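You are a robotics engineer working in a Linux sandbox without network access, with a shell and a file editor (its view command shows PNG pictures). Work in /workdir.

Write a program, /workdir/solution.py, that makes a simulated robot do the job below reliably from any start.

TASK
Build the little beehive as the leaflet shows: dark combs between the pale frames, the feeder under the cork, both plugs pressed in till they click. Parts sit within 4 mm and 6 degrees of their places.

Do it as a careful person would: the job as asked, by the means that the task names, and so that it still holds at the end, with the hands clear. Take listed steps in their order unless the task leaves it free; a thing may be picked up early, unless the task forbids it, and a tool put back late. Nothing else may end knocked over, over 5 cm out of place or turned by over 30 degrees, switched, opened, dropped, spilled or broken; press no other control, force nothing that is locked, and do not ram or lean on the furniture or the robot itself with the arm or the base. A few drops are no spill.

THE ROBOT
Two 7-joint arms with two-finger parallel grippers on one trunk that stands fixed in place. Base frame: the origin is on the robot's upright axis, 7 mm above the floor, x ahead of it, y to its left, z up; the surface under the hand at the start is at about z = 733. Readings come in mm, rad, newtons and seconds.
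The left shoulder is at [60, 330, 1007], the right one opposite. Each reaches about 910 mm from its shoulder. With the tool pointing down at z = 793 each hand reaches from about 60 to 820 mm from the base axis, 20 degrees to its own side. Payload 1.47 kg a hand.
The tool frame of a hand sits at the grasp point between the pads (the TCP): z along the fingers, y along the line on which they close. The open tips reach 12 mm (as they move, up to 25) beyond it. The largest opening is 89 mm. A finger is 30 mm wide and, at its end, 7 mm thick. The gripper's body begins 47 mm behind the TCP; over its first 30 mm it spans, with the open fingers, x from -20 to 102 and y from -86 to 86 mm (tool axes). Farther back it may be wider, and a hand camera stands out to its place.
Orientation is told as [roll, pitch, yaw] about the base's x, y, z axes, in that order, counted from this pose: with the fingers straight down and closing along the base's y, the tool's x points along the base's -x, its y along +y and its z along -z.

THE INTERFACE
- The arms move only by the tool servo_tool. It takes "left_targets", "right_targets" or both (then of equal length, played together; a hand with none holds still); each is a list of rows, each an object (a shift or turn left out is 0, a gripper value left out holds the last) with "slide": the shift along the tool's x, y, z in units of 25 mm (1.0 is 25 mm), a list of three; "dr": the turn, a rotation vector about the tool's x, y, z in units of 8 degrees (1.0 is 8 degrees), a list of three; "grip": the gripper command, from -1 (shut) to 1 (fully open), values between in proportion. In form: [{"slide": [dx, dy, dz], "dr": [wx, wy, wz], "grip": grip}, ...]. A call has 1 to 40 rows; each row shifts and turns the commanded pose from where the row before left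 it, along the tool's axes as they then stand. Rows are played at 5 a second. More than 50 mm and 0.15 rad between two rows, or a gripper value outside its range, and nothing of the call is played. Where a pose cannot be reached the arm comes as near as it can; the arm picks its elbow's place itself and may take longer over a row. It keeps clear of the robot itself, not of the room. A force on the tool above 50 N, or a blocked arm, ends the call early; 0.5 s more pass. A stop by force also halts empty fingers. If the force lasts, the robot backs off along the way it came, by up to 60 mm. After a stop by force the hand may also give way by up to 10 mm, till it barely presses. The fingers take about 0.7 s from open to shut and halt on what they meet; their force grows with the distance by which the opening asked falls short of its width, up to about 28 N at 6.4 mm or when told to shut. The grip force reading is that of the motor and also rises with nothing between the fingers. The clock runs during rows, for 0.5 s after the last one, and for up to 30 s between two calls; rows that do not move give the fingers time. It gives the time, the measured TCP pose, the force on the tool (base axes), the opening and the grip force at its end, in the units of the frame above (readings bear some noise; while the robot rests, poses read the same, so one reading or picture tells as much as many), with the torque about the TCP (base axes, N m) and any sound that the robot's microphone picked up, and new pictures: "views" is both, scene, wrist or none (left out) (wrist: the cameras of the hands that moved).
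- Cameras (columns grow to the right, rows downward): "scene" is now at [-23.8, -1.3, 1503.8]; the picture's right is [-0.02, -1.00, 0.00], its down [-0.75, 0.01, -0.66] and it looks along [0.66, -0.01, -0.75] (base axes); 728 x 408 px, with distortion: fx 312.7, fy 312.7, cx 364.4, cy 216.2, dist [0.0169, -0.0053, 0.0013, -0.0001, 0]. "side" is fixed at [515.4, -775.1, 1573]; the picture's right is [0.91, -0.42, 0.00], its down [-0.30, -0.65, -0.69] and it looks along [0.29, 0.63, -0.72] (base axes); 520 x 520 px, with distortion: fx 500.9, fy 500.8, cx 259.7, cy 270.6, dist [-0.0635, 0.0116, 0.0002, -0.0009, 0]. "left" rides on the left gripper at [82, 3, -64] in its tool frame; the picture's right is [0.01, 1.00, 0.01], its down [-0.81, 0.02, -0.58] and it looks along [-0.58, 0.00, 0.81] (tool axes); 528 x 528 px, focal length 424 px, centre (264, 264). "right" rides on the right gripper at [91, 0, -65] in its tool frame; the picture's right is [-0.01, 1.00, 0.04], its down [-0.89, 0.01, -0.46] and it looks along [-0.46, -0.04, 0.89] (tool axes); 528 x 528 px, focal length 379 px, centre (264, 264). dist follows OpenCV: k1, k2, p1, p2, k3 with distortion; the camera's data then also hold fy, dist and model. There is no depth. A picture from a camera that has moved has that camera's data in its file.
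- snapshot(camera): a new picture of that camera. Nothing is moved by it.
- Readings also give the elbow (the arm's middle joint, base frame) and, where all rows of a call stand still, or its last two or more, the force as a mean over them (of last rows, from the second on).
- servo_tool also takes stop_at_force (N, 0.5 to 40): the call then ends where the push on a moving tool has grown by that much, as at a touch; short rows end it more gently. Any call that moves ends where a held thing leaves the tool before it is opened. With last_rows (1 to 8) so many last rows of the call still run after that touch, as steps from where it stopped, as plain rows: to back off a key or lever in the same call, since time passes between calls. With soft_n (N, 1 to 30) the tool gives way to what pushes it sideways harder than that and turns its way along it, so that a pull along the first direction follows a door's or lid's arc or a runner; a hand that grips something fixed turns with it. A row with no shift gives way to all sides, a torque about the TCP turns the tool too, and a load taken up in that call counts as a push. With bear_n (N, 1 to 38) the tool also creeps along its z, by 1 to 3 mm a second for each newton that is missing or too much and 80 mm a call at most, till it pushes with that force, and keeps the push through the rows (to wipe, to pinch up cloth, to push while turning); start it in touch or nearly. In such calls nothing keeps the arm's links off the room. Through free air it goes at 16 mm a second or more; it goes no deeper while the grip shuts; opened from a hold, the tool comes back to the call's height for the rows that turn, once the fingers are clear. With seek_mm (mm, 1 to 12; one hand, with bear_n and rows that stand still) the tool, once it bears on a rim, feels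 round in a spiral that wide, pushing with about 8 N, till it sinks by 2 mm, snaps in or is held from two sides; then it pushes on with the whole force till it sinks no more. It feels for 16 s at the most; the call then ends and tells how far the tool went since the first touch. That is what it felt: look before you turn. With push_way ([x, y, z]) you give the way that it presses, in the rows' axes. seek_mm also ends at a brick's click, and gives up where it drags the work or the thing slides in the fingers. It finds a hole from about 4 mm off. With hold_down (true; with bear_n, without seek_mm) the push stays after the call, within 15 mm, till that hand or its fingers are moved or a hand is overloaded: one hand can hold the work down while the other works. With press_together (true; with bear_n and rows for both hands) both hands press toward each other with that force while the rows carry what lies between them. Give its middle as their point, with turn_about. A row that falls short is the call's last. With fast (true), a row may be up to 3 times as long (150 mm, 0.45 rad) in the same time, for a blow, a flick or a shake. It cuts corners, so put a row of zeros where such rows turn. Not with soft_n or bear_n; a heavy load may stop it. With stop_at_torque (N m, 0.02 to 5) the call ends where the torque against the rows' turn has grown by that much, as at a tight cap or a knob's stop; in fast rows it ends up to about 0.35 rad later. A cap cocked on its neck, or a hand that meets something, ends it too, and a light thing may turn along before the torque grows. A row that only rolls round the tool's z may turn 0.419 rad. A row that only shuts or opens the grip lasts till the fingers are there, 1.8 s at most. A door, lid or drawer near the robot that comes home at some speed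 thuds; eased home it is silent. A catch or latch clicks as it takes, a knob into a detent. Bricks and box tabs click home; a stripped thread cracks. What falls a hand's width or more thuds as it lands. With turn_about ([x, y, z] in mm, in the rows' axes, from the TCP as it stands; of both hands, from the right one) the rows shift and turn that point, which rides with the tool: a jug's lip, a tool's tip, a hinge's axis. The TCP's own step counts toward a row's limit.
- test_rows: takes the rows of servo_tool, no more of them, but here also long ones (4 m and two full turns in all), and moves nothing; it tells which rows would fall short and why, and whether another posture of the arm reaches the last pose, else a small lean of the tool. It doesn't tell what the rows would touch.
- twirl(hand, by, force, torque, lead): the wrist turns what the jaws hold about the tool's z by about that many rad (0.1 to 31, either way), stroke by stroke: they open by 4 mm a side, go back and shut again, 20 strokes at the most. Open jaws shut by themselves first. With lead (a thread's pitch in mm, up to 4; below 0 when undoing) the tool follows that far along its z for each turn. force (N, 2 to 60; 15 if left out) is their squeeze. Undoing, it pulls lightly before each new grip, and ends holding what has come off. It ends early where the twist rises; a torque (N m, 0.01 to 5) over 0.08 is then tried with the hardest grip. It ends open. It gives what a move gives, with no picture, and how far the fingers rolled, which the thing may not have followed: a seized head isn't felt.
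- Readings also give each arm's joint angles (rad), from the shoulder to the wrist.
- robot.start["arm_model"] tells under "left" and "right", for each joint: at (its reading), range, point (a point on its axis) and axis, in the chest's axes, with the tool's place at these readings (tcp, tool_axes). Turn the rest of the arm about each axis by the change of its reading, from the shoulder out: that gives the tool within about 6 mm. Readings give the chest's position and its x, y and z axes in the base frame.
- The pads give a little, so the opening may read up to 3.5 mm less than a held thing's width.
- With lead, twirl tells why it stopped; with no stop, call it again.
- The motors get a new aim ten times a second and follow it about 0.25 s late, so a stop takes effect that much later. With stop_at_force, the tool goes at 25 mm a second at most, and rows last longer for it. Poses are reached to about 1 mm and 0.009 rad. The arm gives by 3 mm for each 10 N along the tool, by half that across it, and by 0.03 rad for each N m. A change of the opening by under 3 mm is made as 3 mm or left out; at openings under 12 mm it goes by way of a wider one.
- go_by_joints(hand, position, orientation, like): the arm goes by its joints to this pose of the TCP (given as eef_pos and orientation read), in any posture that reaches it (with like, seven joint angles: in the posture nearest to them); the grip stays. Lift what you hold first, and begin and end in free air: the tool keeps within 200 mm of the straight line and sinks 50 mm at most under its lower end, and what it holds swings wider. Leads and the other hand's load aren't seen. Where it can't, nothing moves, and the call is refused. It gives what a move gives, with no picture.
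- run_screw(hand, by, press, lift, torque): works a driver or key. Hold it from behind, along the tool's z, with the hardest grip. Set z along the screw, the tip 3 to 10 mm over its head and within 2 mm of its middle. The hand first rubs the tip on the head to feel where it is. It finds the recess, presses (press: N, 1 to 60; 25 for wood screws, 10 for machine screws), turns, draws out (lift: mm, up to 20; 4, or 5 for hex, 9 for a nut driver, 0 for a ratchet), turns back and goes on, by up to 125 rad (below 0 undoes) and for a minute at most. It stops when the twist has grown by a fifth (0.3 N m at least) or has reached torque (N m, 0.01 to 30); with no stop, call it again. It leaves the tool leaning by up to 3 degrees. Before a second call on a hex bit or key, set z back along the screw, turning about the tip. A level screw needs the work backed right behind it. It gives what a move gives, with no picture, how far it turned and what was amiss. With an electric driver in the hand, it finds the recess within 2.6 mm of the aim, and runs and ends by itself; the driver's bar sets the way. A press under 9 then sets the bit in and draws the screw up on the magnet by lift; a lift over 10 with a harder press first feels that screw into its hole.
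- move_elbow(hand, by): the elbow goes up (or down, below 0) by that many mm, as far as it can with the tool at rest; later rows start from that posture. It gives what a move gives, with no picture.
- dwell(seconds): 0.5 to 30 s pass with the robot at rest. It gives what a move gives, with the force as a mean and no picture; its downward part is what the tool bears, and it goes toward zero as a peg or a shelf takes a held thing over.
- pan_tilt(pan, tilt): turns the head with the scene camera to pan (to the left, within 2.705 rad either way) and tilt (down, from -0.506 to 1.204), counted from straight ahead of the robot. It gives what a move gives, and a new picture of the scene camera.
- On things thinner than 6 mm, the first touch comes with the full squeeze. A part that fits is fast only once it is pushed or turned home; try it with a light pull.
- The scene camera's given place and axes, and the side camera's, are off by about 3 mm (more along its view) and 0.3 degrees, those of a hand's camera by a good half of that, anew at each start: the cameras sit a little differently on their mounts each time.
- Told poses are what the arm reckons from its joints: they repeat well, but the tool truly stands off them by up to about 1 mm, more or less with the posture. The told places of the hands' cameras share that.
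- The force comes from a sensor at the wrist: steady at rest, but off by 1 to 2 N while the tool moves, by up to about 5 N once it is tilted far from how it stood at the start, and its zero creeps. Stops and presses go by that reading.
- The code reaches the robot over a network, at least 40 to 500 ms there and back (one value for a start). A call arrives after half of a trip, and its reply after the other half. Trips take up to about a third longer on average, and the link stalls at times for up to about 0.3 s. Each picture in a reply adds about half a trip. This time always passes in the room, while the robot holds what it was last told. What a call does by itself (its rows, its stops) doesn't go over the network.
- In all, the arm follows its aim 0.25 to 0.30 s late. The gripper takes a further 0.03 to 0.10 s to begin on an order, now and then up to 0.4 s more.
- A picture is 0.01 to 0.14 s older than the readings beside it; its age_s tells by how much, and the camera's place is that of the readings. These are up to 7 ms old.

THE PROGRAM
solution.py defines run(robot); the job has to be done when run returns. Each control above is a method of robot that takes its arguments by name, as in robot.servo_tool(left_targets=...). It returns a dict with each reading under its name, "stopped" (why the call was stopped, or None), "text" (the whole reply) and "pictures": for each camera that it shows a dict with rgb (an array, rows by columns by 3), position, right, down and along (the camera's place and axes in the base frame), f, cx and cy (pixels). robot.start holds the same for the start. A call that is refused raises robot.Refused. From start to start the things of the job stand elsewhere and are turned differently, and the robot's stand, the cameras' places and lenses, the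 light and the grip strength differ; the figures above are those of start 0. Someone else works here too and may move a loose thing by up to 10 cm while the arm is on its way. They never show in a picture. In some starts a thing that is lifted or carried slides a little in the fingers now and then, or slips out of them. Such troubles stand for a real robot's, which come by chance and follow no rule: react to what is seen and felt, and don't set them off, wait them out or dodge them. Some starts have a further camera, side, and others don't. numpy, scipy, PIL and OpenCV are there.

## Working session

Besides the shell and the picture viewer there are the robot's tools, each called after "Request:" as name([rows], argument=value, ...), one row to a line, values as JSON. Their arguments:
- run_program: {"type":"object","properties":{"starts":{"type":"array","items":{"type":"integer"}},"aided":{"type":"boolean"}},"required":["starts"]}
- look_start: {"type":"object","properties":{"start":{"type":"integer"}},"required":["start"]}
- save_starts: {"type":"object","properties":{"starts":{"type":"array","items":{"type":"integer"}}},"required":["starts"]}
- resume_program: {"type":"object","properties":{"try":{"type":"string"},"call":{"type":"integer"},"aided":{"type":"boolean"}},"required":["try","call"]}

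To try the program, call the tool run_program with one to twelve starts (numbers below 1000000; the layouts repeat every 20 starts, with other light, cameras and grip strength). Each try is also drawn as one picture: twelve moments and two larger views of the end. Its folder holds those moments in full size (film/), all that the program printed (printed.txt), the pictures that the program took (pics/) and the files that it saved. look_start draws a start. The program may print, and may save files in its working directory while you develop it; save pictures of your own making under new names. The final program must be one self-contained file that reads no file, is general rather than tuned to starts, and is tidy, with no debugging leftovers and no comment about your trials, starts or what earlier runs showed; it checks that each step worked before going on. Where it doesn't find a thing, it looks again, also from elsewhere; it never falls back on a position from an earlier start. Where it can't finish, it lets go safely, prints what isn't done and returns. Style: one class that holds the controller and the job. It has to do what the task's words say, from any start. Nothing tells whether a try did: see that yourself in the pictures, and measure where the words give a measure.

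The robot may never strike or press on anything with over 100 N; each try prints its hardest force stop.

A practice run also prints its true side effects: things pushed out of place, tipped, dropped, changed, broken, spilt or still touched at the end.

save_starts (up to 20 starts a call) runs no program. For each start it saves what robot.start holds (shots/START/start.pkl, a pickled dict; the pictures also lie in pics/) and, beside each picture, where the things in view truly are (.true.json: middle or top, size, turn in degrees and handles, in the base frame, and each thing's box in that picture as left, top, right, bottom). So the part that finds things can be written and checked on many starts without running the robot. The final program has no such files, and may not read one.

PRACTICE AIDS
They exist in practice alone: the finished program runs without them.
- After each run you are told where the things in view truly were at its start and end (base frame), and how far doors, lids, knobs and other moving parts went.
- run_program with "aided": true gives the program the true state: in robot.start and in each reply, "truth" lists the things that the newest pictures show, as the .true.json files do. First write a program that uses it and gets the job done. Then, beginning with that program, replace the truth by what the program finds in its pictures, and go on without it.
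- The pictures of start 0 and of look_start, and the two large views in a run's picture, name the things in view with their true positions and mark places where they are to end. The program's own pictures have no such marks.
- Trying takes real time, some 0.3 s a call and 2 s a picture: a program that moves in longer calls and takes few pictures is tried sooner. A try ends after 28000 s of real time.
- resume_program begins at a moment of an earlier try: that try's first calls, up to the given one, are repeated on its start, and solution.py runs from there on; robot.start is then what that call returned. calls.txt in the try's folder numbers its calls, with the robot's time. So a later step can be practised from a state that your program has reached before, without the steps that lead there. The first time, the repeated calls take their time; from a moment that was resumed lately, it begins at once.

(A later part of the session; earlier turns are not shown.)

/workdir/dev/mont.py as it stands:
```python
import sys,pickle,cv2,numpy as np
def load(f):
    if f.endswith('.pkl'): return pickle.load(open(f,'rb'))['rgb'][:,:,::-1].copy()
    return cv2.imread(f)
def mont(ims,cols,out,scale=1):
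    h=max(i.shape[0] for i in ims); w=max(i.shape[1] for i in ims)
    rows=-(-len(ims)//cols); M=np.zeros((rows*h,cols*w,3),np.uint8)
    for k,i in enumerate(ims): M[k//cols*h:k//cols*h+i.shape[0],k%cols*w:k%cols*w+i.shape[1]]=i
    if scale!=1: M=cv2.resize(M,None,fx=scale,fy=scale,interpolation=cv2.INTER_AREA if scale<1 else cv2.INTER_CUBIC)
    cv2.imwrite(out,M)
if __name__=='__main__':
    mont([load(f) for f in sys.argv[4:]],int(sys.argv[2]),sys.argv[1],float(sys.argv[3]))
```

```bash
cd /workdir && cat src/80_job.py src/70_handling.py
```

```text
    # ------------------------------------------------------------ the job

    def bring_floor(self):
        """Slides the floor by a cleat to where both hands reach it."""
        floor = self.parts["floor"]
        self.locate(floor)
        stops = self.way_to_site()
        if not stops:
            return True
        ways = [(pick.cost + put.cost + norm(pick.joints - put.joints), pick)
                for pick in self.picks(floor, floor.pose, self.grips(floor))
                if (put := self.put(floor, pick.hand, pick.grip, stops[-1]))]
        if not ways:
            raise RuntimeError("no hand can slide the floor")
        self.take(floor, min(ways, key=lambda item: item[0])[1])
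        for stop in stops:
            self.glide(self.held.hand, self.over(stop, 0.5), 8)
        self.release()
        return False

    def is_seated(self, part):
        """Looks whether a part sits in its seat."""
        base = self.parts[STEPS[part.name][0]]
        views = self.look_at(base if part.kind == "roof" else part, 3)
        if not self.track(base, views, 0.2) and part.kind != "roof":
            self.locate(base)
        result = self.examine(part, views, self.seat(part), 1.5)
        if is_sure(result):
            part.pose = result.pose
        return is_sure(result) and self.is_at_seat(part)

    def is_at_seat(self, part):
        seat, rest = self.seat(part), self.at_rest(part, part.pose)
        return (rest is not None and apart(rest, seat)[0] < 3.4
                and abs(wrap(part.form.symmetry * (yaw_of(rest) - yaw_of(seat)))) < 0.1)

    def add(self, part):
        """One go at bringing a part to its seat. Tells whether it sits there now."""
        doubtful = [self.parts[STEPS[part.name][0]]] if self.setbacks else []
        for thing in [part, *doubtful] if part.lost else [*doubtful, part]:
            self.locate(thing)
        if part.kind not in PLUGS and self.is_at_seat(part) and self.is_seated(part):
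            return True
        if part.kind not in PLUGS or not self.is_in_hole(part):
            pick, spot = self.plan(part)
            if pick is None:
                self.free(part)
                return False
            self.take(part, pick)
            self.lift(RISE[part.kind])
            if spot is not None:
                self.set_down(spot)
                return False
            self.carry(self.seat(part))
            self.aim_at_seat()
            self.clicked = False
            self.insert()
            if part.kind in PLUGS:
                self.bear(pick.hand, 22)
            self.release()
        if part.kind in PLUGS:
            self.press_home(part)
        if not self.is_seated(part):
            raise RuntimeError(f"the {part.name} does not sit in its seat")
        if part.kind in PLUGS and not self.clicked:
            raise RuntimeError(f"the {part.name} did not click")
        return True

    def free(self, part):
        """Brings a part that no hand can take into the open: by a push, or by setting a loose neighbour aside."""
        if pushes := list(self.pushes(part)):
            return self.shove(part, pushes)
        neighbours = [other for other in self.others(part) if self.is_loose(other)
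                      and other.pose[2, 3] < self.table + 5 and gap_between(part, other, other.pose) < 60]
        for other in sorted(neighbours, key=lambda other: gap_between(part, other, other.pose)):
            self.locate(other)
            spots = [spot for spot in self.spots(other, np.eye(4)) if gap_between(part, other, spot) > 80]
            for pick, spot in itertools.product(self.picks(other, other.pose, self.grips(other))[:8], spots):
                if self.put(other, pick.hand, pick.grip, spot):
                    self.take(other, pick)
                    self.lift(RISE[other.kind])
                    return self.set_down(spot)
        raise RuntimeError(f"no hand can get at the {part.name}")

    def is_in_hole(self, part):
        x, y, z = (part.pose - self.seat(part))[:3, 3]
        return np.hypot(x, y) < 4 and z < ENTRY[part.kind] * self.scale - 1

    def put_aside(self):
        """Sets the held part on a free place, or else on what is under it."""
        held = self.held
        self.glide(held.hand, shift(z=25) @ self.tool(held.hand), 5)
        with contextlib.suppress(RuntimeError, LookupError):
            for spot in self.spots(held.part, np.eye(4)):
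                if self.put(held.part, held.hand, held.grip, spot):
                    self.set_down(spot)
                    break
        if self.held:
            self.glide(held.hand, shift(z=-300) @ self.tool(held.hand), 4, stop_at_force=4)
            self.release()

    def back_off(self):
        """After a setback: lets go of what is held, and draws the hand out the way that has most room."""
        hand = self.busy
        if self.held:
            self.put_aside()
        elif hand and self.clearance(hand, self.joints(hand), self.gap(hand))[0] < 20:
            self.set_gap(hand, self.gap(hand) + 4)
            tool = self.tool(hand)
            up, back = Z - tool[2, 1] * tool[:3, 1], -tool[:3, 2]
            paths = [steps_between(tool, shift(*45 * unit(way)) @ tool, 8) for way in (3 * up + back, up, back, Z)]
            rooms = [self.clearance(hand, follow(self.arms[hand], self.joints(hand), path), self.gap(hand))
                     for path in paths]
            self.sweep(hand, paths[np.argmax([3 * room.min() + room[-1] for room in rooms])])

    def report(self, setback):
        print("Setback:", setback)
        self.setbacks += 1

    def persist(self, step, tries):
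        """Repeats a step till it reports success, backing off after each setback. Tells whether it did."""
        self.setbacks, self.clicked = 0, False
        for _ in range(tries):
            try:
                if self.setbacks:
                    self.back_off()
                if step():
                    return True
            except (RuntimeError, LookupError, ValueError, self.robot.Refused) as setback:
                self.report(setback)
        return False

    def stand_clear(self):
        self.back_off()
        if self.busy:
            self.park(self.busy)
        return True

    def build(self):
        """Does the leaflet's steps in their order, and stops at one that can't be done."""
        if self.persist(lambda: self.take_stock(self.survey()) is None, 2):
            self.persist(self.bring_floor, 4)
            for name in STEPS:
                if not self.persist(functools.partial(self.add, self.parts[name]), 14):
                    break
                self.built.append(name)
        self.persist(self.stand_clear, 4)
        missing = [name for name in STEPS if name not in self.built]
        print("Not in place: " + ", ".join(missing) if missing else "The hive is built.")


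def run(robot):
    HiveBuilder(robot).build()

    # ------------------------------------------------------------ taking and setting down

    def take(self, part, pick):
        """Closes the fingers on a part, checking on the way that it still lies where it did."""
        hand, grip, tool = pick.hand, pick.grip, part.pose @ pick.grip.tool
        self.travel(hand, pick.joints, grip.opening)
        spread = (1, 1, 0, 0, 0, 0.4 * bool(part.form.symmetry))
        for height, step, options in ((40, 20, {}), (0, 4, dict(stop_at_force=6))):
            self.reach(hand, shift(*height * way_out(grip, tool)) @ tool, step, **options)
            result = self.match(part, [self.picture(hand)], part.pose, spread)
            if result.pieces > 30 and (result.quality < 0.3 or apart(result.pose, part.pose)[0] > 3.5):
                raise RuntimeError(f"the {part.name} is no longer where it was")
        self.set_gap(hand, 0)
        if not -4.5 < self.gap(hand) - grip.width < 3:
            raise RuntimeError(f"the fingers missed the {part.name}")
        tool = self.tool(hand)
        along = (inverse(tool) @ result.pose @ grip.tool)[:3, 3] * [1, 0, 1]
        guess = tool @ shift(*along) @ inverse(grip.tool)
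        result = self.match(part, [self.picture(hand)], guess, (0.6, 0.6, 0, 0.3, 0.3, 0.3), shift(*tool[:3, 3]))
        self.held = SimpleNamespace(part=part, hand=hand, grip=grip, width=self.gap(hand),
                                    pose=inverse(tool) @ (result.pose if is_sure(result, 0.1) else guess))

    def watch(self):
        """Measures how the held part sits in the fingers, in which it may have slid down or swung round."""
        held = self.held
        view = self.picture(held.hand)
        closing = view.tool[:2, 1]
        pads = flat(*apply(view.tool, [0, 0, tip_of(held.width) - 8]), np.arctan2(-closing[0], closing[1]))
        results = [self.match(held.part, [view], view.tool @ held.pose, spread, pads) for spread in
                   ((0.2, 0.2, 0, 0.7, 0.7, 0.3), (0.2, 0.2, 6, 1.5, 5, 0.3), (5, 1, 5, 2, 9, 1))]
        result = results[np.argmax([result.quality for result in results] - np.array([0, 0.05, 0.16]))]
        if is_sure(result, 0.05):
            held.pose = inverse(view.tool) @ result.pose
        held.part.pose = view.tool @ held.pose
        return view

    def over(self, goal, height):
        """The tool pose that holds the part at a height over a goal."""
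        return shift(z=height) @ goal @ inverse(self.held.pose)

    def lift(self, height):
        hand = self.held.hand
        start = self.aims[hand]
        self.sweep(hand, [shift(z=z) @ start for z in (3, 7, *np.linspace(13, height, int(height / 14) + 1))])
        self.watch()

    def carry(self, goal):
        """Brings the held part over a goal."""
        held = self.held
        grip = SimpleNamespace(tool=inverse(held.pose), width=held.width, final=held.grip.final)
        put = self.put(held.part, held.hand, grip, goal, self.joints(held.hand))
        if put is None:
            raise RuntimeError(f"the {held.part.name} sits badly in the fingers")
        held.pose = held.pose @ turn(z=-put.yaw)
        path = self.low_path(put.joints)
        if path is None:
            self.travel(held.hand, put.joints)
        elif self.sweep(held.hand, path):
            raise RuntimeError("the arm was stopped on its way")
        self.watch()

    def touch_down(self, goal, short=-3.0):
        """Lowers the held part on a goal till it bears, or to `short` over it. Gives the height that is left."""
        hand = self.held.hand
        self.glide(hand, self.over(goal, short), 1.5, stop_at_force=5)
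        return self.tool(hand)[2, 3] - self.over(goal, 0)[2, 3]

    def release(self):
        """Opens the fingers as far as there is room, and draws them up."""
        held, self.held = self.held, None
        tool = self.tool(held.hand)
        held.part.pose = tool @ held.pose
        gaps = np.arange(held.width + 3.5, held.grip.opening + 0.1)
        free = [gap for gap in gaps if self.room(tool[None], finger_boxes(gap), [held.part])[0] > 1]
        self.set_gap(held.hand, max(free, default=held.width + 3.5 + 6 * (held.part.kind not in FRAMES)))
        start = shift(z=max((tool - self.aims[held.hand])[2, 3], 0)) @ self.aims[held.hand]
        self.sweep(held.hand, steps_between(start, shift(*21 * way_out(held.grip, tool)) @ start, 3))
        self.glide(held.hand, shift(z=5) @ self.aims[held.hand] @ shift(z=-35))

    def set_down(self, spot):
        self.carry(spot)
        self.reach(self.held.hand, self.over(spot, 8), 5, stop_at_force=6)
        self.touch_down(spot)
        self.release()

    def aim_at_seat(self):
        """Brings the held part down to just over its seat, checking that the hive still stands there."""
        part, hand = self.held.part, self.held.hand
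        base, entry = self.parts[STEPS[part.name][0]], ENTRY[part.kind] * self.scale
        off_wall = part.kind == "slide"
        self.reach(hand, self.over(self.seat(part) @ shift(y=-30 * off_wall), RISE[part.kind]), 10)
        self.reach(hand, self.over(self.seat(part) @ shift(y=-5 * off_wall), entry + 10), 5, stop_at_force=6)
        result = self.match(base, [self.watch()], base.pose, (0.7, 0.7, 0, 0, 0, 0.2))
        if result.pieces > 60 and result.quality < 0.25:
            raise RuntimeError(f"the {base.name} is no longer where it was")
        if result.pieces > 60 and is_sure(result, 0.3):
            self.shift_part(base, result.pose)

    def insert(self):
        """Lowers the held part into its seat, feeling round for it if it lands on a rim."""
        held, part, hand = self.held, self.held.part, self.held.hand
        entry = ENTRY[part.kind] * self.scale
        for misses, offset in enumerate(search_pattern(part.kind)):
            goal = self.seat(part) @ offset
            limits = dict(plug=(1.5, entry - 3), cork=(1.8, entry + 3), crown=(-3, min(1.5 + 0.15 * misses, 2.5)))
            short, enough = limits.get(part.kind, (-3, min(entry - 3.5, 5)))
            if part.kind in FRAMES:
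                short, enough = self.hang_height(part, inverse(held.pose), held.width), 9.5
            if part.kind == "slide":
                enough = entry / 2
                goals = np.array([goal @ turn(x=lean * DEG) for lean in (1, 2, 3, 4, 5)])
                room = self.room(goals @ inverse(held.pose), finger_boxes(held.width), [part])
                goal = goals[np.argmax(np.minimum(room, 1))]
            self.reach(hand, self.over(goal, entry + 3), 3)
            if self.touch_down(goal, short) < enough:
                return
            self.glide(hand, self.over(goal, entry + 7), 4)
            self.watch()
        raise RuntimeError(f"the {part.name} did not go into its seat")

    # ------------------------------------------------------------ work with the finger tips

    def press_home(self, part):
        """Presses ever harder with the shut fingers on a plug that stands in its hole, till it has clicked."""
        top = apply(part.pose, part.form.profile[-1, 1] * Z)
        picks = self.picks(part, part.pose, itertools.product(HANDS, touches(part.pose, top, 0)))
        if not picks:
            raise RuntimeError(f"no hand can press the {part.name}")
        hand, tool = picks[0].hand, part.pose @ picks[0].grip.tool
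        self.travel(hand, picks[0].joints, 0)
        self.reach(hand, shift(z=8) @ tool, 10)
        if not self.glide(hand, shift(z=-12) @ tool, 2, stop_at_force=5):
            raise RuntimeError(f"the fingers missed the {part.name}")
        for force in (20, 30, 38):
            self.bear(hand, force)
            if self.clicked:
                break
        self.glide(hand, shift(z=50) @ tool, 40)

    def shove(self, part, pushes):
        """Pushes a part that no hand can take to where it lies best."""
        pick, stroke, goal = pushes[np.argmin([self.awkwardness(part, goal) + 0.2 * norm(stroke) + 3 * pick.cost
                                               for pick, stroke, goal in pushes])]
        hand, tool = pick.hand, part.pose @ pick.grip.tool
        self.travel(hand, pick.joints, 0)
        self.reach(hand, shift(z=4) @ tool, 4, stop_at_force=6)
        self.glide(hand, shift(z=-8) @ tool, 1.5, stop_at_force=3)
        self.glide(hand, shift(*stroke) @ self.aims[hand], 5, stop_at_force=20)
        part.pose = goal
        self.glide(hand, shift(*-4 * unit(stroke)) @ self.aims[hand], 2)
        self.glide(hand, shift(*self.lead(part, pick.grip, tool)) @ self.aims[hand], 10)
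```

View /workdir/runs/039_start166/film.png

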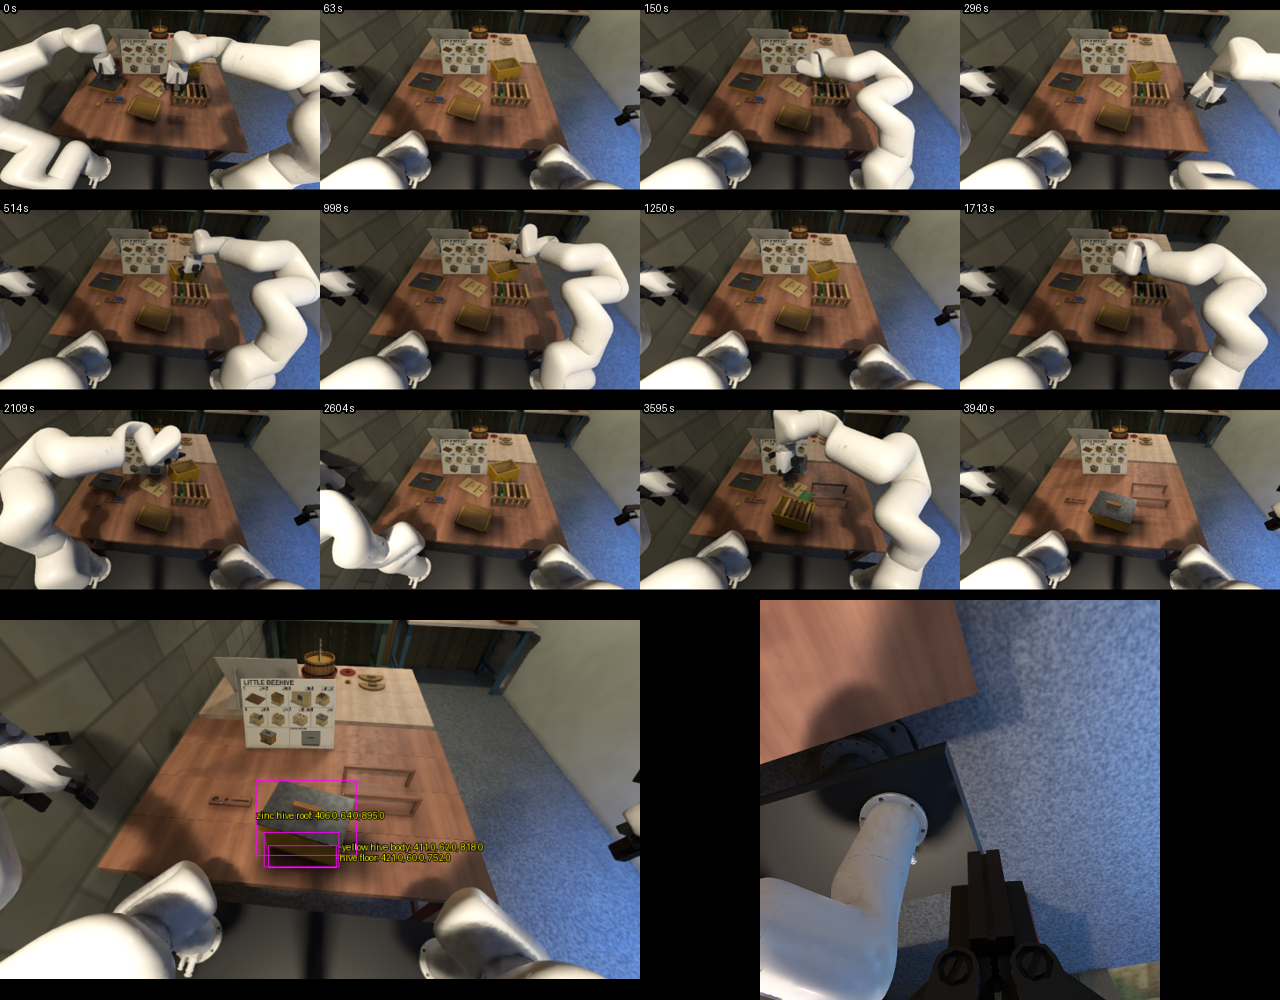

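```bash
cd /workdir && cp -r src src_039; ls runs/039_start166/pics | wc -l; head -c 1500 runs/039_start166/calls.txt; cat dev/trace.py
```

```text
1634
1 1.9 s go_by_joints
2 3.8 s go_by_joints
3 6.6 s go_by_joints
4 6.7 s snapshot
5 9.1 s go_by_joints
6 9.2 s snapshot
7 11.3 s go_by_joints
8 11.4 s snapshot
9 13.9 s go_by_joints
10 14.0 s snapshot
11 16.5 s go_by_joints
12 16.6 s snapshot
13 18.9 s go_by_joints
14 19.0 s snapshot
15 21.8 s go_by_joints
16 21.8 s snapshot
17 24.4 s go_by_joints
18 24.5 s snapshot
19 26.0 s go_by_joints
20 28.1 s go_by_joints
21 28.2 s snapshot
22 30.6 s go_by_joints
23 30.7 s snapshot
24 32.9 s go_by_joints
25 33.0 s snapshot
26 34.8 s go_by_joints
27 34.9 s snapshot
28 36.7 s go_by_joints
29 36.8 s snapshot
30 39.2 s go_by_joints
31 39.3 s snapshot
32 42.0 s go_by_joints
33 42.1 s snapshot
34 44.7 s go_by_joints
35 44.8 s snapshot
36 63.4 s go_by_joints
37 66.4 s go_by_joints
38 66.5 s snapshot
39 69.2 s go_by_joints
40 69.3 s snapshot
41 71.5 s servo_tool
42 75.8 s go_by_joints
43 76.7 s servo_tool
44 76.8 s snapshot
45 80.3 s servo_tool
46 80.4 s snapshot
47 81.9 s servo_tool
48 82.0 s snapshot
49 84.0 s servo_tool
50 86.8 s servo_tool
51 88.9 s servo_tool
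52 90.9 s servo_tool
53 91.9 s servo_tool
54 93.8 s go_by_joints
55 95.2 s servo_tool
56 95.3 s snapshot
57 98.5 s go_by_joints
58 98.6 s snapshot
59 103.5 s go_by_joints
60 106.0 s go_by_joints
61 106.1 s snapshot
62 108.3 s go_by_joints
63 108.4 s snapshot
64 110.3 s servo_tool
65 111.8 s go_by_joints
66 112.8 s servo_tool
67 112.9 s snapshot
68 114.0 s servo_tool
69 115.8 s servo_tool
70 117.9 s go_by_joints
71 119.3 s servo_tool
72 

# ================= DEV TRACE
import pickle, time, traceback
np.set_printoptions(precision=1, suppress=True, linewidth=220)
KIND={'hive floor':'floor','yellow hive body':'body','pale wax frame':'pale','dark comb frame':'dark','green feeder':'feeder','crown board':'crown','blue entrance slide':'slide','zinc hive roof':'roof','cork bung':'cork','red cell plug':'plug'}
def six(M): return np.r_[M[:3,3], rotvec(M)/DEG]
class Spy:
    def __init__(s, robot, owner): s.r=robot; s.o=owner; s.start=robot.start; s.Refused=robot.Refused
    def __getattr__(s, name):
        f=getattr(s.r,name); o=s.o
        def g(**kw):
            o.calls+=1
            try: r=f(**kw)
            except s.Refused as e: o.calls-=1; o.log('REFUSED',name,e,kw.get('hand'),np.array(kw.get('position',0.)).reshape(-1),np.round(kw.get('like',0),2).tolist()); raise
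            if name=='snapshot': o.truth=r.get('truth'); return r
            h=kw.get('hand') or ('left' if 'left_targets' in kw else 'right')
            extra={k:v for k,v in r.items() if k not in s.start and 'mean' not in k and 'joints allow' not in k and 'stopped in' not in k}
            rows=kw.get(h+'_targets',[]); d=np.sum([x.get('slide',[0,0,0]) for x in rows],0)*25 if rows else ''
            dq=np.abs(np.array(r[h+'_joint angles'])-kw['like']).max() if 'like' in kw else 0
            o.line=('   .',name[0]+h[0],d,*[f'{k[:4]}{v:g}' for k,v in kw.items() if isinstance(v,(int,float))],'at',np.array(r[h+'_eef_pos']),'F',np.array(r[h+'_ft_force']),'g',r[h+'_finger_gap'],f"DQ {dq:.2f} {np.round(kw['like'],2).tolist()} {np.round(r[h+'_joint angles'],2).tolist()}" if dq>.3 else '',(r['stopped'] or '').split(';')[0].split(': ')[-1].replace('the force on the tool changed by as much as was asked','TOUCH'),extra or '')
            return r
        return g
class Traced(HiveBuilder):
    def __init__(s, robot):
        s.calls=0; s.f=open('log.txt','w'); s.vs=[]; s.ms=[]; s.truth=None; s.states=[]
        super().__init__(Spy(robot,s))
    def log(s,*a): print(s.calls,*['['+' '.join(f'{y+0:g}' for y in x.round(1))+']' if isinstance(x,np.ndarray) else x for x in a if not (isinstance(x,str) and not x)],file=s.f,flush=True)
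    def note(s,reply,hand,aim):
        s.reading=reply; s.log(*s.line,*(('off',np.r_[s.tool(hand)[:3,3]-aim[:3,3],apart(aim,s.tool(hand))[1]/DEG]) if aim is not None else ())); return super().note(reply,hand,aim)
    def picture(s,hand):
        v=super().picture(hand); v.id=len(s.vs); v.truth=s.truth
        s.vs.append(dict(hand=hand,stated=v.stated,pose=v.pose,f=v.f,centre=v.centre,fingers=v.fingers,truth=s.truth,call=s.calls)); return v
    def match(s,part,views,guess,spread,pivot=None):
        r=super().match(part,views,guess,spread,pivot)
        mid=bounds(part.form.boxes).mean(0); c=apply(r.pose,mid); ts=[t for t in views[-1].truth or [] if KIND.get(t['name'])==part.kind]; e=''
        if ts: t=min(ts,key=lambda t:norm(c-t['centre'])); e=f"err {' '.join(f'{y:.1f}' for y in c-t['centre'])} tilt {tilt_of(r.pose)/DEG:.1f}/{t['tilt']}"
        P=shift(*apply(guess,mid)) if pivot is None else pivot
        s.log(f'  m{len(s.ms)}',part.name,'held' if pivot is not None else '',f'v{views[0].id}+{len(views)-1} q {r.quality:.2f} w {r.weakest:.2f} n {r.pieces:.0f} d',six(inverse(P)@r.pose@inverse(guess)@P),e,'' if is_sure(r) else 'UNSURE')
        s.ms.append(dict(name=part.name,views=[v.id for v in views],guess=guess,spread=spread,pivot=pivot,pose=r.pose,q=r.quality,w=r.weakest,n=r.pieces,poses={p.name:p.pose for p in s.others()}))
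        return r
    def state(s): return {**{k:getattr(s,k) for k in ('table','scale','mounts','mount_errors','table_edge','busy')},'built':list(s.built),'poses':{p.name:p.pose for p in s.others()},'call':s.calls,'reading':{k:v for k,v in s.reading.items() if k!='pictures'},'arms':s.arms}
    def add(s,part): s.states.append(s.state()); return super().add(part)
    def is_seated(s,part,*a):
        r=super().is_seated(part,*a); s.log('SEAT',part.name,r,six(inverse(s.seat(part))@part.pose)); return r
    def watch(s,*a):
        b=s.held.pose; r=super().watch(*a); P=shift(z=16); d=six(inverse(P)@s.held.pose@inverse(b)@P)
        if norm(d)>2.5 or b is s.held.pose: s.log('BLIND' if b is s.held.pose else 'SLID',s.held.part.name,d)
        return r
    def take(s,part,pick):
        s.log('TAKE',part.name,pick.hand,f'cost {pick.cost:.1f} lean {180-tilt_of(part.pose@pick.grip.tool)/DEG:.0f} width {pick.grip.width:.1f}','t',s.reading['time']); return super().take(part,pick)
    def free(s,part):
        b=part.pose; t=time.time(); s.log('SHOVE',part.name,b[:3,3],f'tilt {tilt_of(b)/DEG:.0f}'); super().free(part); s.log('SHOVED',part.name,six(part.pose@inverse(b))[5:],part.pose[:3,3],f'{time.time()-t:.0f}s')
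    def plan(s,part):
        t=time.time(); pick,spot=super().plan(part)
        if spot is not None: s.log('VIA',part.name,spot[:3,3],f'tilt {tilt_of(part.pose)/DEG:.0f}>{tilt_of(spot)/DEG:.0f} {time.time()-t:.0f}s')
        return pick,spot
    def touch_down(s,*a,**k):
        r=super().touch_down(*a,**k); s.log(f' DOWN {s.held.part.name} left {r:.1f}'); return r
    def report(s,e):
        s.log('SETBACK',e); return super().report(e)
    def low_path(s,goal):
        t=time.time(); p=super().low_path(goal); h=s.held.hand
        s.pred=p and follow(s.arms[h],s.joints(h),p)[-1]
        s.log(' PATH',*((len(p),f'top {max(x[2,3] for x in p)-max(p[0][2,3],p[-1][2,3]):.0f}',f'dq {abs(s.pred-goal).max():.2f}') if p else ('NOPATH',)),f'{time.time()-t:.1f}s'); return p
    def carry(s,goal):
        super().carry(goal)
        if s.pred is not None: s.log(' PRED',(s.joints(s.held.hand)-s.pred)*10)
    def dump(s): pickle.dump(dict(vs=s.vs,ms=s.ms,states=s.states+[s.state()]),open('trace.pkl','wb'))
def run(robot):
    b=Traced(robot); t0=time.time()
    try: b.build()
    except Exception: print(traceback.format_exc()[-600:]); b.log(traceback.format_exc())
    b.dump(); print(f"t {b.reading['time']:.0f} real {time.time()-t0:.0f} calls {b.calls} pics {len(b.vs)}")
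```

```bash
cd /workdir && ls runs/039_start166/pics | grep png | sort -n | tail -22 | tr '\n' ' '; python3 dev/mont.py /tmp/m1.png 6 0.4 $(ls runs/039_start166/pics | grep png | sort -n | tail -24 | sed 's#^#runs/039_start166/pics/#'); cat dev/L.py | head -60; cat runs/039_start166/pics/$(ls runs/039_start166/pics | grep json | sort -n | sed -n 10p)
```

```text
1975_left.png 1977_left.png 1981_left.png 1983_left.png 1985_left.png 1987_left.png 1989_left.png 1992_left.png 2011_left.png 2013_left.png 2015_left.png 2017_left.png 2019_left.png 2023_left.png 2025_left.png 2027_left.png 2029_left.png 2031_left.png 2034_left.png 2042_left.png 2044_left.png 2046_left.png import os; os.environ['OMP_NUM_THREADS']=os.environ['OPENBLAS_NUM_THREADS']='1'
import sys,glob,pickle,time,functools
sys.path.insert(0,'/workdir/dev')
_src=''.join(open(f).read() for f in sorted(glob.glob('/workdir/src/[1-8]*.py'))); open('/tmp/all.py','w').write(_src); exec(compile(_src,'/tmp/all.py','exec'))
from mont import mont
np.set_printoptions(precision=2,suppress=True,linewidth=200)
cv2.setNumThreads(1)
KIND={'hive floor':'floor','yellow hive body':'body','pale wax frame':'pale','dark comb frame':'dark','green feeder':'feeder','crown board':'crown','blue entrance slide':'slide','zinc hive roof':'roof','cork bung':'cork','red cell plug':'plug'}
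def scaled(s): return np.diag([s,s,s,1.])
def mview(p):
    v=make_view(p); v.rgb=p['rgb']; return v
def survey(s):
    st,out=pickle.load(open(glob.glob(f'/workdir/runs/00[89]_start{s}/survey.pkl')[0],'rb'))
    vs=[]
    for c,r in out[:-1]:
        v=mview(r['pictures'][c]); v.hand=c; vs.append(v)
    tr={}
    for c,r in out:
        for t in r['truth']:
            if t['name'] in KIND: tr[(t['name'],tuple(np.round(np.array(t['centre'])/1)))]=t
    return st,vs,list(tr.values())
def draw(v,items,k=2,im=None):
    if im is None:
        im=cv2.resize(v.rgb[:,:,::-1],None,fx=k,fy=k,interpolation=cv2.INTER_CUBIC); im=(255*(im/255.)**.75).astype(np.uint8)
    for form,M,solids in items:
        C=inverse(v.pose)@M; e=visible_edges(v,form,C,solids)
        for p in project(v,apply(C,e[:,:3])): cv2.circle(im,tuple(np.round(((p+.5)*k-.5)*16).astype(int)),14,(255,255,0),-1,cv2.LINE_AA,4)
    return im
P12=pickle.load(open('/workdir/dev/meas.pkl','rb'))
def v12(name,run='006'):
    p=pickle.load(open(f'/workdir/runs/{run}_start12/{name}.pkl','rb')); v=mview(p); st=p['state']
    h='L' if norm(p['position']-st['left_eef_pos'])<norm(p['position']-st['right_eef_pos']) else 'R'
    v.pose=v.stated@twist([P12[h+c] for c in 'xyz']+[P12[h+c]*DEG for c in 'abc']); v.hand=dict(L='left',R='right')[h]; v.state=st; v.truth=p['truth']
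    v.tool=shift(*st[v.hand+'_eef_pos']); v.tool[:3,:3]=Rotation.from_euler('xyz',st[v.hand+'_orientation']).as_matrix(); v.tool=v.tool@TOOL_DOWN
    return v
def p12(c): return flat(P12[c+'x'],P12[c+'y'],P12['z'],P12.get(c+'a',0)*DEG)
def tune(name,obs,rng=4,absax=(0,1)):
    """obs: (view, form, M, solids). scans each distinct coordinate."""
    E=[];S=[];O=[];J=[]; R=int(rng*3)+3
    for v,f,M,sol in obs:
        C=inverse(v.pose)@M; e=visible_edges(v,f,C,sol)
        if len(e)<3: continue
        *w,sl=trace(v,e,C); s,o=edge_peaks(v,*w,R); E.append(e);S.append(s*np.minimum(1,norm(w[1])/6)[:,None]);O.append(o);J.append(sl.reshape(-1,3,4)[:,:,3]@C[:3,:3])
    E,S,O,J=map(np.vstack,(E,S,O,J)); straight=(abs(E[:,3:])>1e-6).sum(1)==1
    groups=[]
    if len(f.profile):
        r=norm(E[:,:2])
        for val in np.unique(r.round(2)): groups.append(('r',val,(abs(r-val)<.01)*(J[:,:2]*E[:,:2]).sum(1)/r))
    for a in range(3):
        if len(f.profile) and a<2: continue
        c=(abs(E[:,a]) if a in absax else E[:,a]).round(2); ok=(straight|(a==2))&(abs(E[:,3+a])<1e-6)
        for val in np.unique(c[ok]):
            m=ok&(c==val)
            if m.sum()>25: groups.append(('xyz'[a],val,m*J[:,a]*(np.sign(E[:,a]) if a in absax else 1)))
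    d=np.zeros(len(groups)); q=d.copy(); G=np.array([g[2] for g in groups]); ds=np.arange(-rng,rng+.01,.1)
    for it in range(3):
        for k in range(len(G)):
            m=G[k]!=0; base=(d@G-d[k]*G[k])[m]; Sm,Om=S[m],O[m]
            sc=[(Sm/(1+(Om-(base+x*G[k][m])[:,None])**2)**2).max(1).mean()-.002*abs(x) for x in ds]; d[k]=ds[np.argmax(sc)]; q[k]=max(sc)
    print(name,'; '.join(f'{g[0]} {g[1]}->{g[1]+x:.1f} ({qq:.2f})' for g,x,qq in zip(groups,d,q)))
{"position": [684.7, 305.0, 1146.8], "right": [-0.0519, -0.9985, -0.0167], "down": [-0.8615, 0.0532, -0.5049], "along": [0.505, -0.0118, -0.863], "f": 438.0, "cx": 264.0, "cy": 264.0, "age_s": 0.016}
```

View /tmp/m1.png

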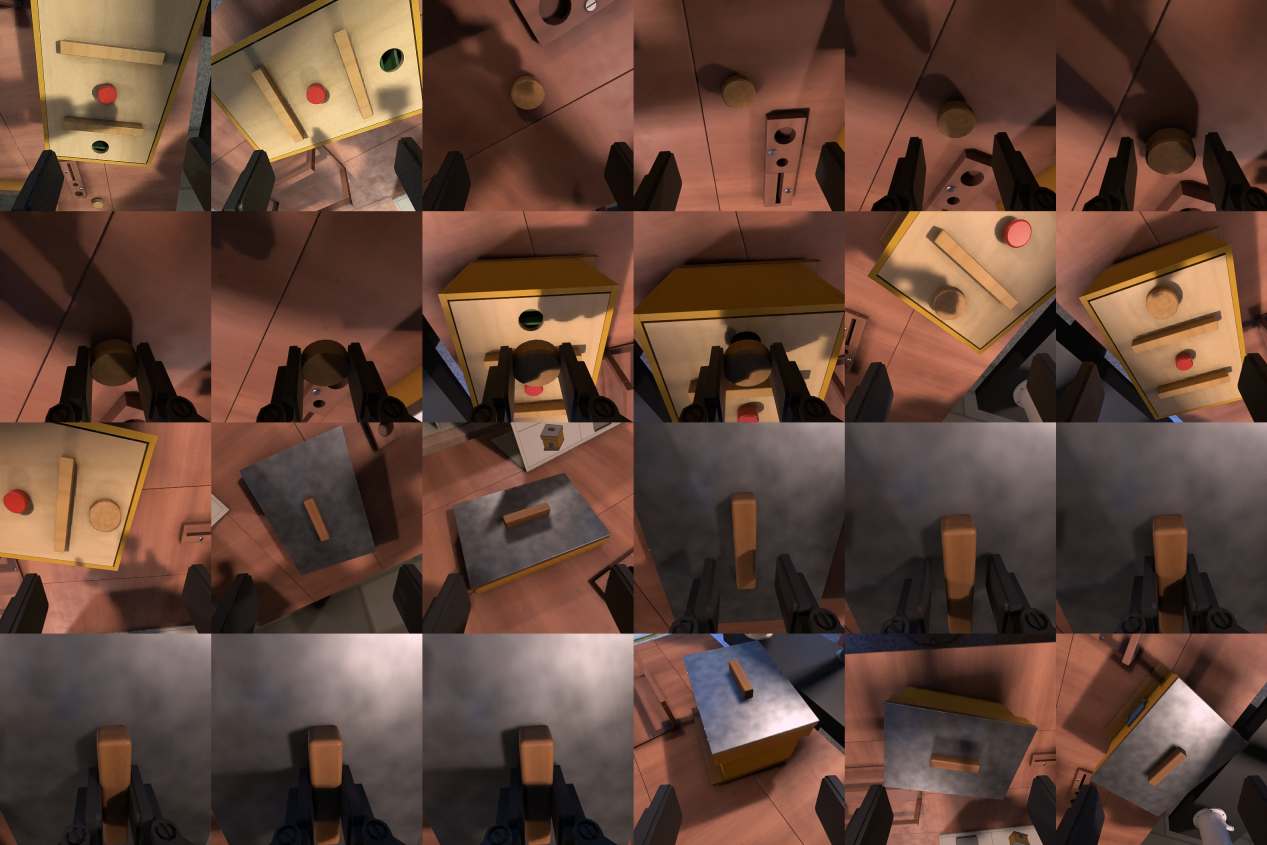

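```bash
cd /workdir && P=$(ls runs/039_start166/pics | grep png | sort -n | sed -n '24,65p'); echo $P; python3 dev/mont.py /tmp/m1.png 7 0.36 $(echo "$P" | sed 's#^#runs/039_start166/pics/#'); sed -n '60,200p' dev/L.py | cut -c1-260; cat src/50_builder.py; sed -n '55,190p' runs/039_start166/calls.txt | awk '{printf "%s:%s:%s ", $1,$2,substr($4,1,2)}'
```

```text
056_left.png 059_left.png 069_left.png 071_left.png 075_right.png 077_right.png 082_right.png 088_right.png 090_right.png 093_right.png 095_right.png 097_right.png 100_right.png 102_right.png 104_right.png 106_right.png 109_right.png 112_right.png 116_right.png 118_right.png 120_right.png 123_right.png 125_right.png 127_right.png 131_right.png 133_right.png 135_right.png 138_right.png 140_right.png 142_right.png 144_right.png 148_right.png 150_right.png 153_right.png 155_right.png 157_right.png 159_right.png 161_right.png 163_right.png 165_right.png 168_right.png 170_right.png
    print(name,'; '.join(f'{g[0]} {g[1]}->{g[1]+x:.1f} ({qq:.2f})' for g,x,qq in zip(groups,d,q)))
def refit(views,form,M,sig,solids=(),**kw):
    sig=np.array(sig,float); sig[3:]*=DEG; c=shift(*bounds(form.boxes).mean(0))
    pose=lambda x: M@c@twist(x*sig)@inverse(c)
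    r=fit([(v,form,list(solids)) for v in views],lambda x:[inverse(v.pose)@pose(x) for v in views],6,**kw)
    return pose(r.values),r
def offline(s):
    st,vs,tr=survey(s); B=HiveBuilder(SimpleNamespace(start=st))
    for h in HANDS: B.mounts[h]=inverse(B.tool(h))@make_view(st['pictures'][h]).pose
    for v in vs: v.fingers=(v.pose@inverse(B.mounts[v.hand]),finger_boxes(89)+[[-1.5],[1.5]]); v.tool=v.fingers[0]
    return B,vs,tr
def terr(B,p,tr):
    c=apply(p.pose,bounds(p.form.boxes).mean(0)); ts=[t for t in tr if KIND.get(t['name'])==p.kind]
    if not ts: return c.round(0)
    t=min(ts,key=lambda t:norm(c-t['centre'])); n=p.form.symmetry
    return np.r_[c-t['centre'],wrap((yaw_of(p.pose)-t['yaw']*DEG)*n)/DEG/max(n,1)].round(1)
def calibrated(s):
    B,vs,tr=offline(s); B.table,B.scale,B.mount_errors,poses=pickle.load(open(f'/tmp/cal{s}.pkl','rb'))
    for k,p in poses.items(): B.add_part(k,p)
    for v in vs: v.pose=v.stated@B.mount_errors[v.hand]
    return B,vs,tr
def cropat(v,P,items,k=3,size=(300,300)):
    return cv2.getRectSubPix(draw(v,items,k),size,tuple(k*project(v,apply(inverse(v.pose),P))))
def stock(s):
    st,B=pickle.load(open(f'/workdir/dev/stock/{s}.pkl','rb')); b=HiveBuilder(SimpleNamespace(start=st)); b.__dict__.update(B)
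    for p in list(b.parts.values()):
        if p.kind!='leaflet': b.add_part(p.name,p.pose)
    return b
def plan_image(B,extra=(),k=.3):
    im=np.full((int(1000*k),int(1500*k),3),255,np.uint8); px=lambda P:np.int32(np.c_[750-P[:,1],1150-P[:,0]]*k)
    cv2.polylines(im,[px(B.table_edge)],True,(0,160,0))
    for M,bx,c in [(p.pose,p.form.boxes,(90,90,90)) for p in B.others()]+list(extra):
        for b in bx: cv2.polylines(im,[cv2.convexHull(px(apply(M,list(itertools.product(*b.T)))).copy())],True,c)
    return im
def rundir(tag): return sorted(glob.glob(f'/workdir/runs/*start{tag}') if str(tag).isdigit() else glob.glob(f'/workdir/runs/{tag}'))[-1]
class Run:
    def __init__(s,tag):
        s.d=rundir(tag); s.__dict__.update(pickle.load(open(s.d+'/trace.pkl','rb')))
        s.files=sorted(glob.glob(s.d+'/pics/*.png'),key=lambda f:int(f.split('/')[-1].split('_')[0])); s.files=[f for f in s.files if '/000_' not in f][-len(s.vs):]
    def view(s,i):
        d=s.vs[i]; P=d['stated']; v=mview(dict(rgb=cv2.imread(s.files[i])[:,:,::-1],position=P[:3,3],right=P[:3,0],down=P[:3,1],along=P[:3,2],f=d['f'],cx=264,cy=264)); v.__dict__.update(d); v.id=i; v.tool=v.fingers[0]
        v.pose=v.stated@s.states[-1]['mount_errors'][v.hand] if i<16 else d['pose']; return v
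    def builder(s,k=-1,poses=None):
        st=s.states[k]; b=HiveBuilder.__new__(HiveBuilder); b.__dict__.update(st); b.parts={}; b.held=None; b.setbacks=0; b.balked=[]; b.random=np.random.default_rng(0)
        for n,p in (poses or st['poses']).items(): b.add_part(n,p)
        return b
    def redo(s,k,spread=None,guess=None):
        m=s.ms[k]; b=s.builder(poses=m['poses']); p=b.parts.get(m['name']) or b.add_part(m['name'])
        return b.match(p,[s.view(i) for i in m['views']],m['guess'] if guess is None else guess,spread or m['spread'],m['pivot'])
    def show(s,k,zoom=1,pose=None):
        m=s.ms[k]; b=s.builder(poses=m['poses']); p=b.parts.get(m['name']) or b.add_part(m['name']); ims=[]
        for i in m['views'][:4]:
            v=s.view(i); im=draw(v,[(p.form,m['pose'] if pose is None else pose,[(o.pose,o.form.boxes) for o in b.others(p)]+[v.fingers])],zoom); cv2.putText(im,f"m{k} v{i} {m['name']} {m['q']:.2f}",(4,16),0,.55,(255,255,255),2); ims.append(im)
        return ims
def six(M): return np.r_[M[:3,3], rotvec(M)/DEG]

# ---------------------------------------------------------------- the controller and the job

class HiveBuilder:
    """Keeps a model of the things on the table, and puts the hive together with one hand at a time."""

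    def __init__(self, robot):
        self.robot = robot
        self.reading = robot.start
        self.arms = {hand: make_arm(robot.start["arm_model"][hand], np.array(robot.start["chest position"]))
                     for hand in HANDS}
        self.mounts = {hand: shift(88, 0, -65) @ turn(y=-0.55) @ turn(z=np.pi / 2) for hand in HANDS}
        self.mount_errors = {hand: np.eye(4) for hand in HANDS}
        self.aims = {hand: self.tool(hand) for hand in HANDS}
        self.table, self.scale = 740.0, 0.965
        self.parts = {}
        self.table_edge = None
        self.built = ["floor"]
        self.held = None
        self.busy = "right"
        self.clicked = False
        self.setbacks = 0
        self.balked = []
        self.random = np.random.default_rng(0)

    # ------------------------------------------------------------ readings

    def tool(self, hand):
        pose = shift(*self.reading[hand + "_eef_pos"])
        pose[:3, :3] = Rotation.from_euler("xyz", self.reading[hand + "_orientation"]).as_matrix()
        return pose @ TOOL_DOWN

    def joints(self, hand):
        return np.array(self.reading[hand + "_joint angles"])

    def gap(self, hand):
        return self.reading[hand + "_finger_gap"]

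    def force(self, hand):
        return np.array(self.reading[hand + "_ft_force"])

    def whim(self):
        """A random cost that grows with the setbacks of a step, so that a new go differs from the last."""
        return self.random.uniform(0, max(self.setbacks - 1, 0))

55:95.2:se 56:95.3:sn 57:98.5:go 58:98.6:sn 59:103.5:go 60:106.0:go 61:106.1:sn 62:108.3:go 63:108.4:sn 64:110.3:se 65:111.8:go 66:112.8:se 67:112.9:sn 68:114.0:se 69:115.8:se 70:117.9:go 71:119.3:se 72:119.4:sn 73:123.0:go 74:123.1:sn 75:125.4:go 76:125.5:sn 77:127.9:go 78:128.0:sn 79:130.2:go 80:130.3:sn 81:132.5:go 82:132.6:sn 83:135.0:go 84:135.1:sn 85:136.2:go 86:136.3:sn 87:138.3:go 88:138.4:sn 89:140.2:go 90:140.3:sn 91:142.4:go 92:144.5:go 93:144.6:sn 94:147.5:go 95:150.3:go 96:150.4:sn 97:151.4:go 98:151.5:sn 99:154.2:go 100:154.3:sn 101:172.9:go 102:173.0:sn 103:176.0:go 104:176.1:sn 105:178.9:go 106:179.0:sn 107:182.0:go 108:184.8:go 109:184.9:sn 110:186.8:go 111:186.9:sn 112:191.2:go 113:191.3:sn 114:208.4:go 115:208.5:sn 116:210.5:go 117:210.6:sn 118:212.9:go 119:213.0:sn 120:215.0:go 121:215.1:sn 122:218.3:go 123:221.3:go 124:221.4:sn 125:223.7:go 126:223.8:sn 127:241.2:go 128:241.3:sn 129:243.3:go 130:243.3:sn 131:245.2:go 132:245.2:sn 133:247.7:go 134:247.8:sn 135:249.8:go 136:249.9:sn 137:251.7:go 138:251.8:sn 139:253.6:go 140:253.7:sn 141:255.6:go 142:255.7:sn 143:259.0:go 144:259.1:sn 145:263.4:go 146:263.5:sn 147:268.8:go 148:268.8:sn 149:271.0:go 150:271.1:sn 151:274.2:go 152:274.3:sn 153:277.9:go 154:278.0:sn 155:295.8:go 156:295.9:sn 157:298.3:go 158:298.4:sn 159:301.4:go 160:301.5:sn 161:304.5:go 162:304.6:sn 163:307.2:go 164:307.2:sn 165:310.2:go 166:310.3:sn 167:326.2:go 168:328.5:go 169:328.6:sn 170:331.7:go 171:331.8:sn 172:334.6:go 173:334.7:sn 174:338.0:go 175:338.1:sn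 176:340.2:go 177:340.3:sn 178:342.3:go 179:342.4:sn 180:354.9:go 181:355.0:sn 182:357.0:go 183:357.1:sn 184:360.0:go 185:360.1:sn 186:363.1:go 187:363.2:sn 188:367.7:go 189:367.8:sn 190:372.9:go 
```

View /tmp/m1.png

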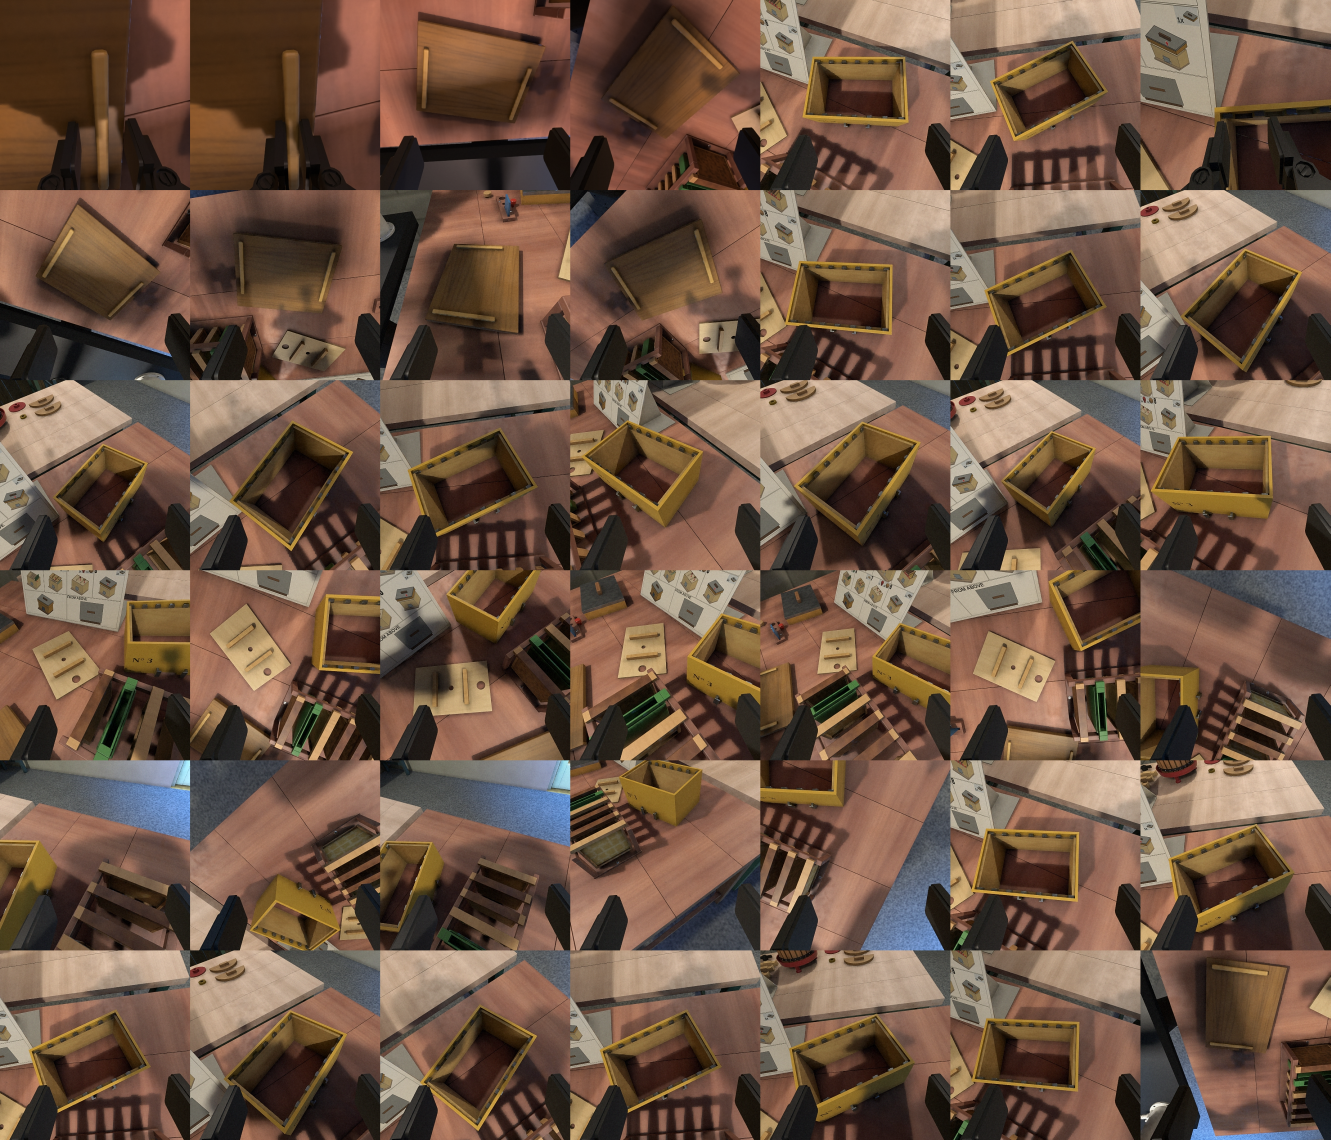

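Request:
save_starts(starts=[166])

```text
shots/166: start.pkl, pics/000_scene.true.json, pics/000_right.true.json, pics/000_left.true.json, pics/000_side.true.json
```

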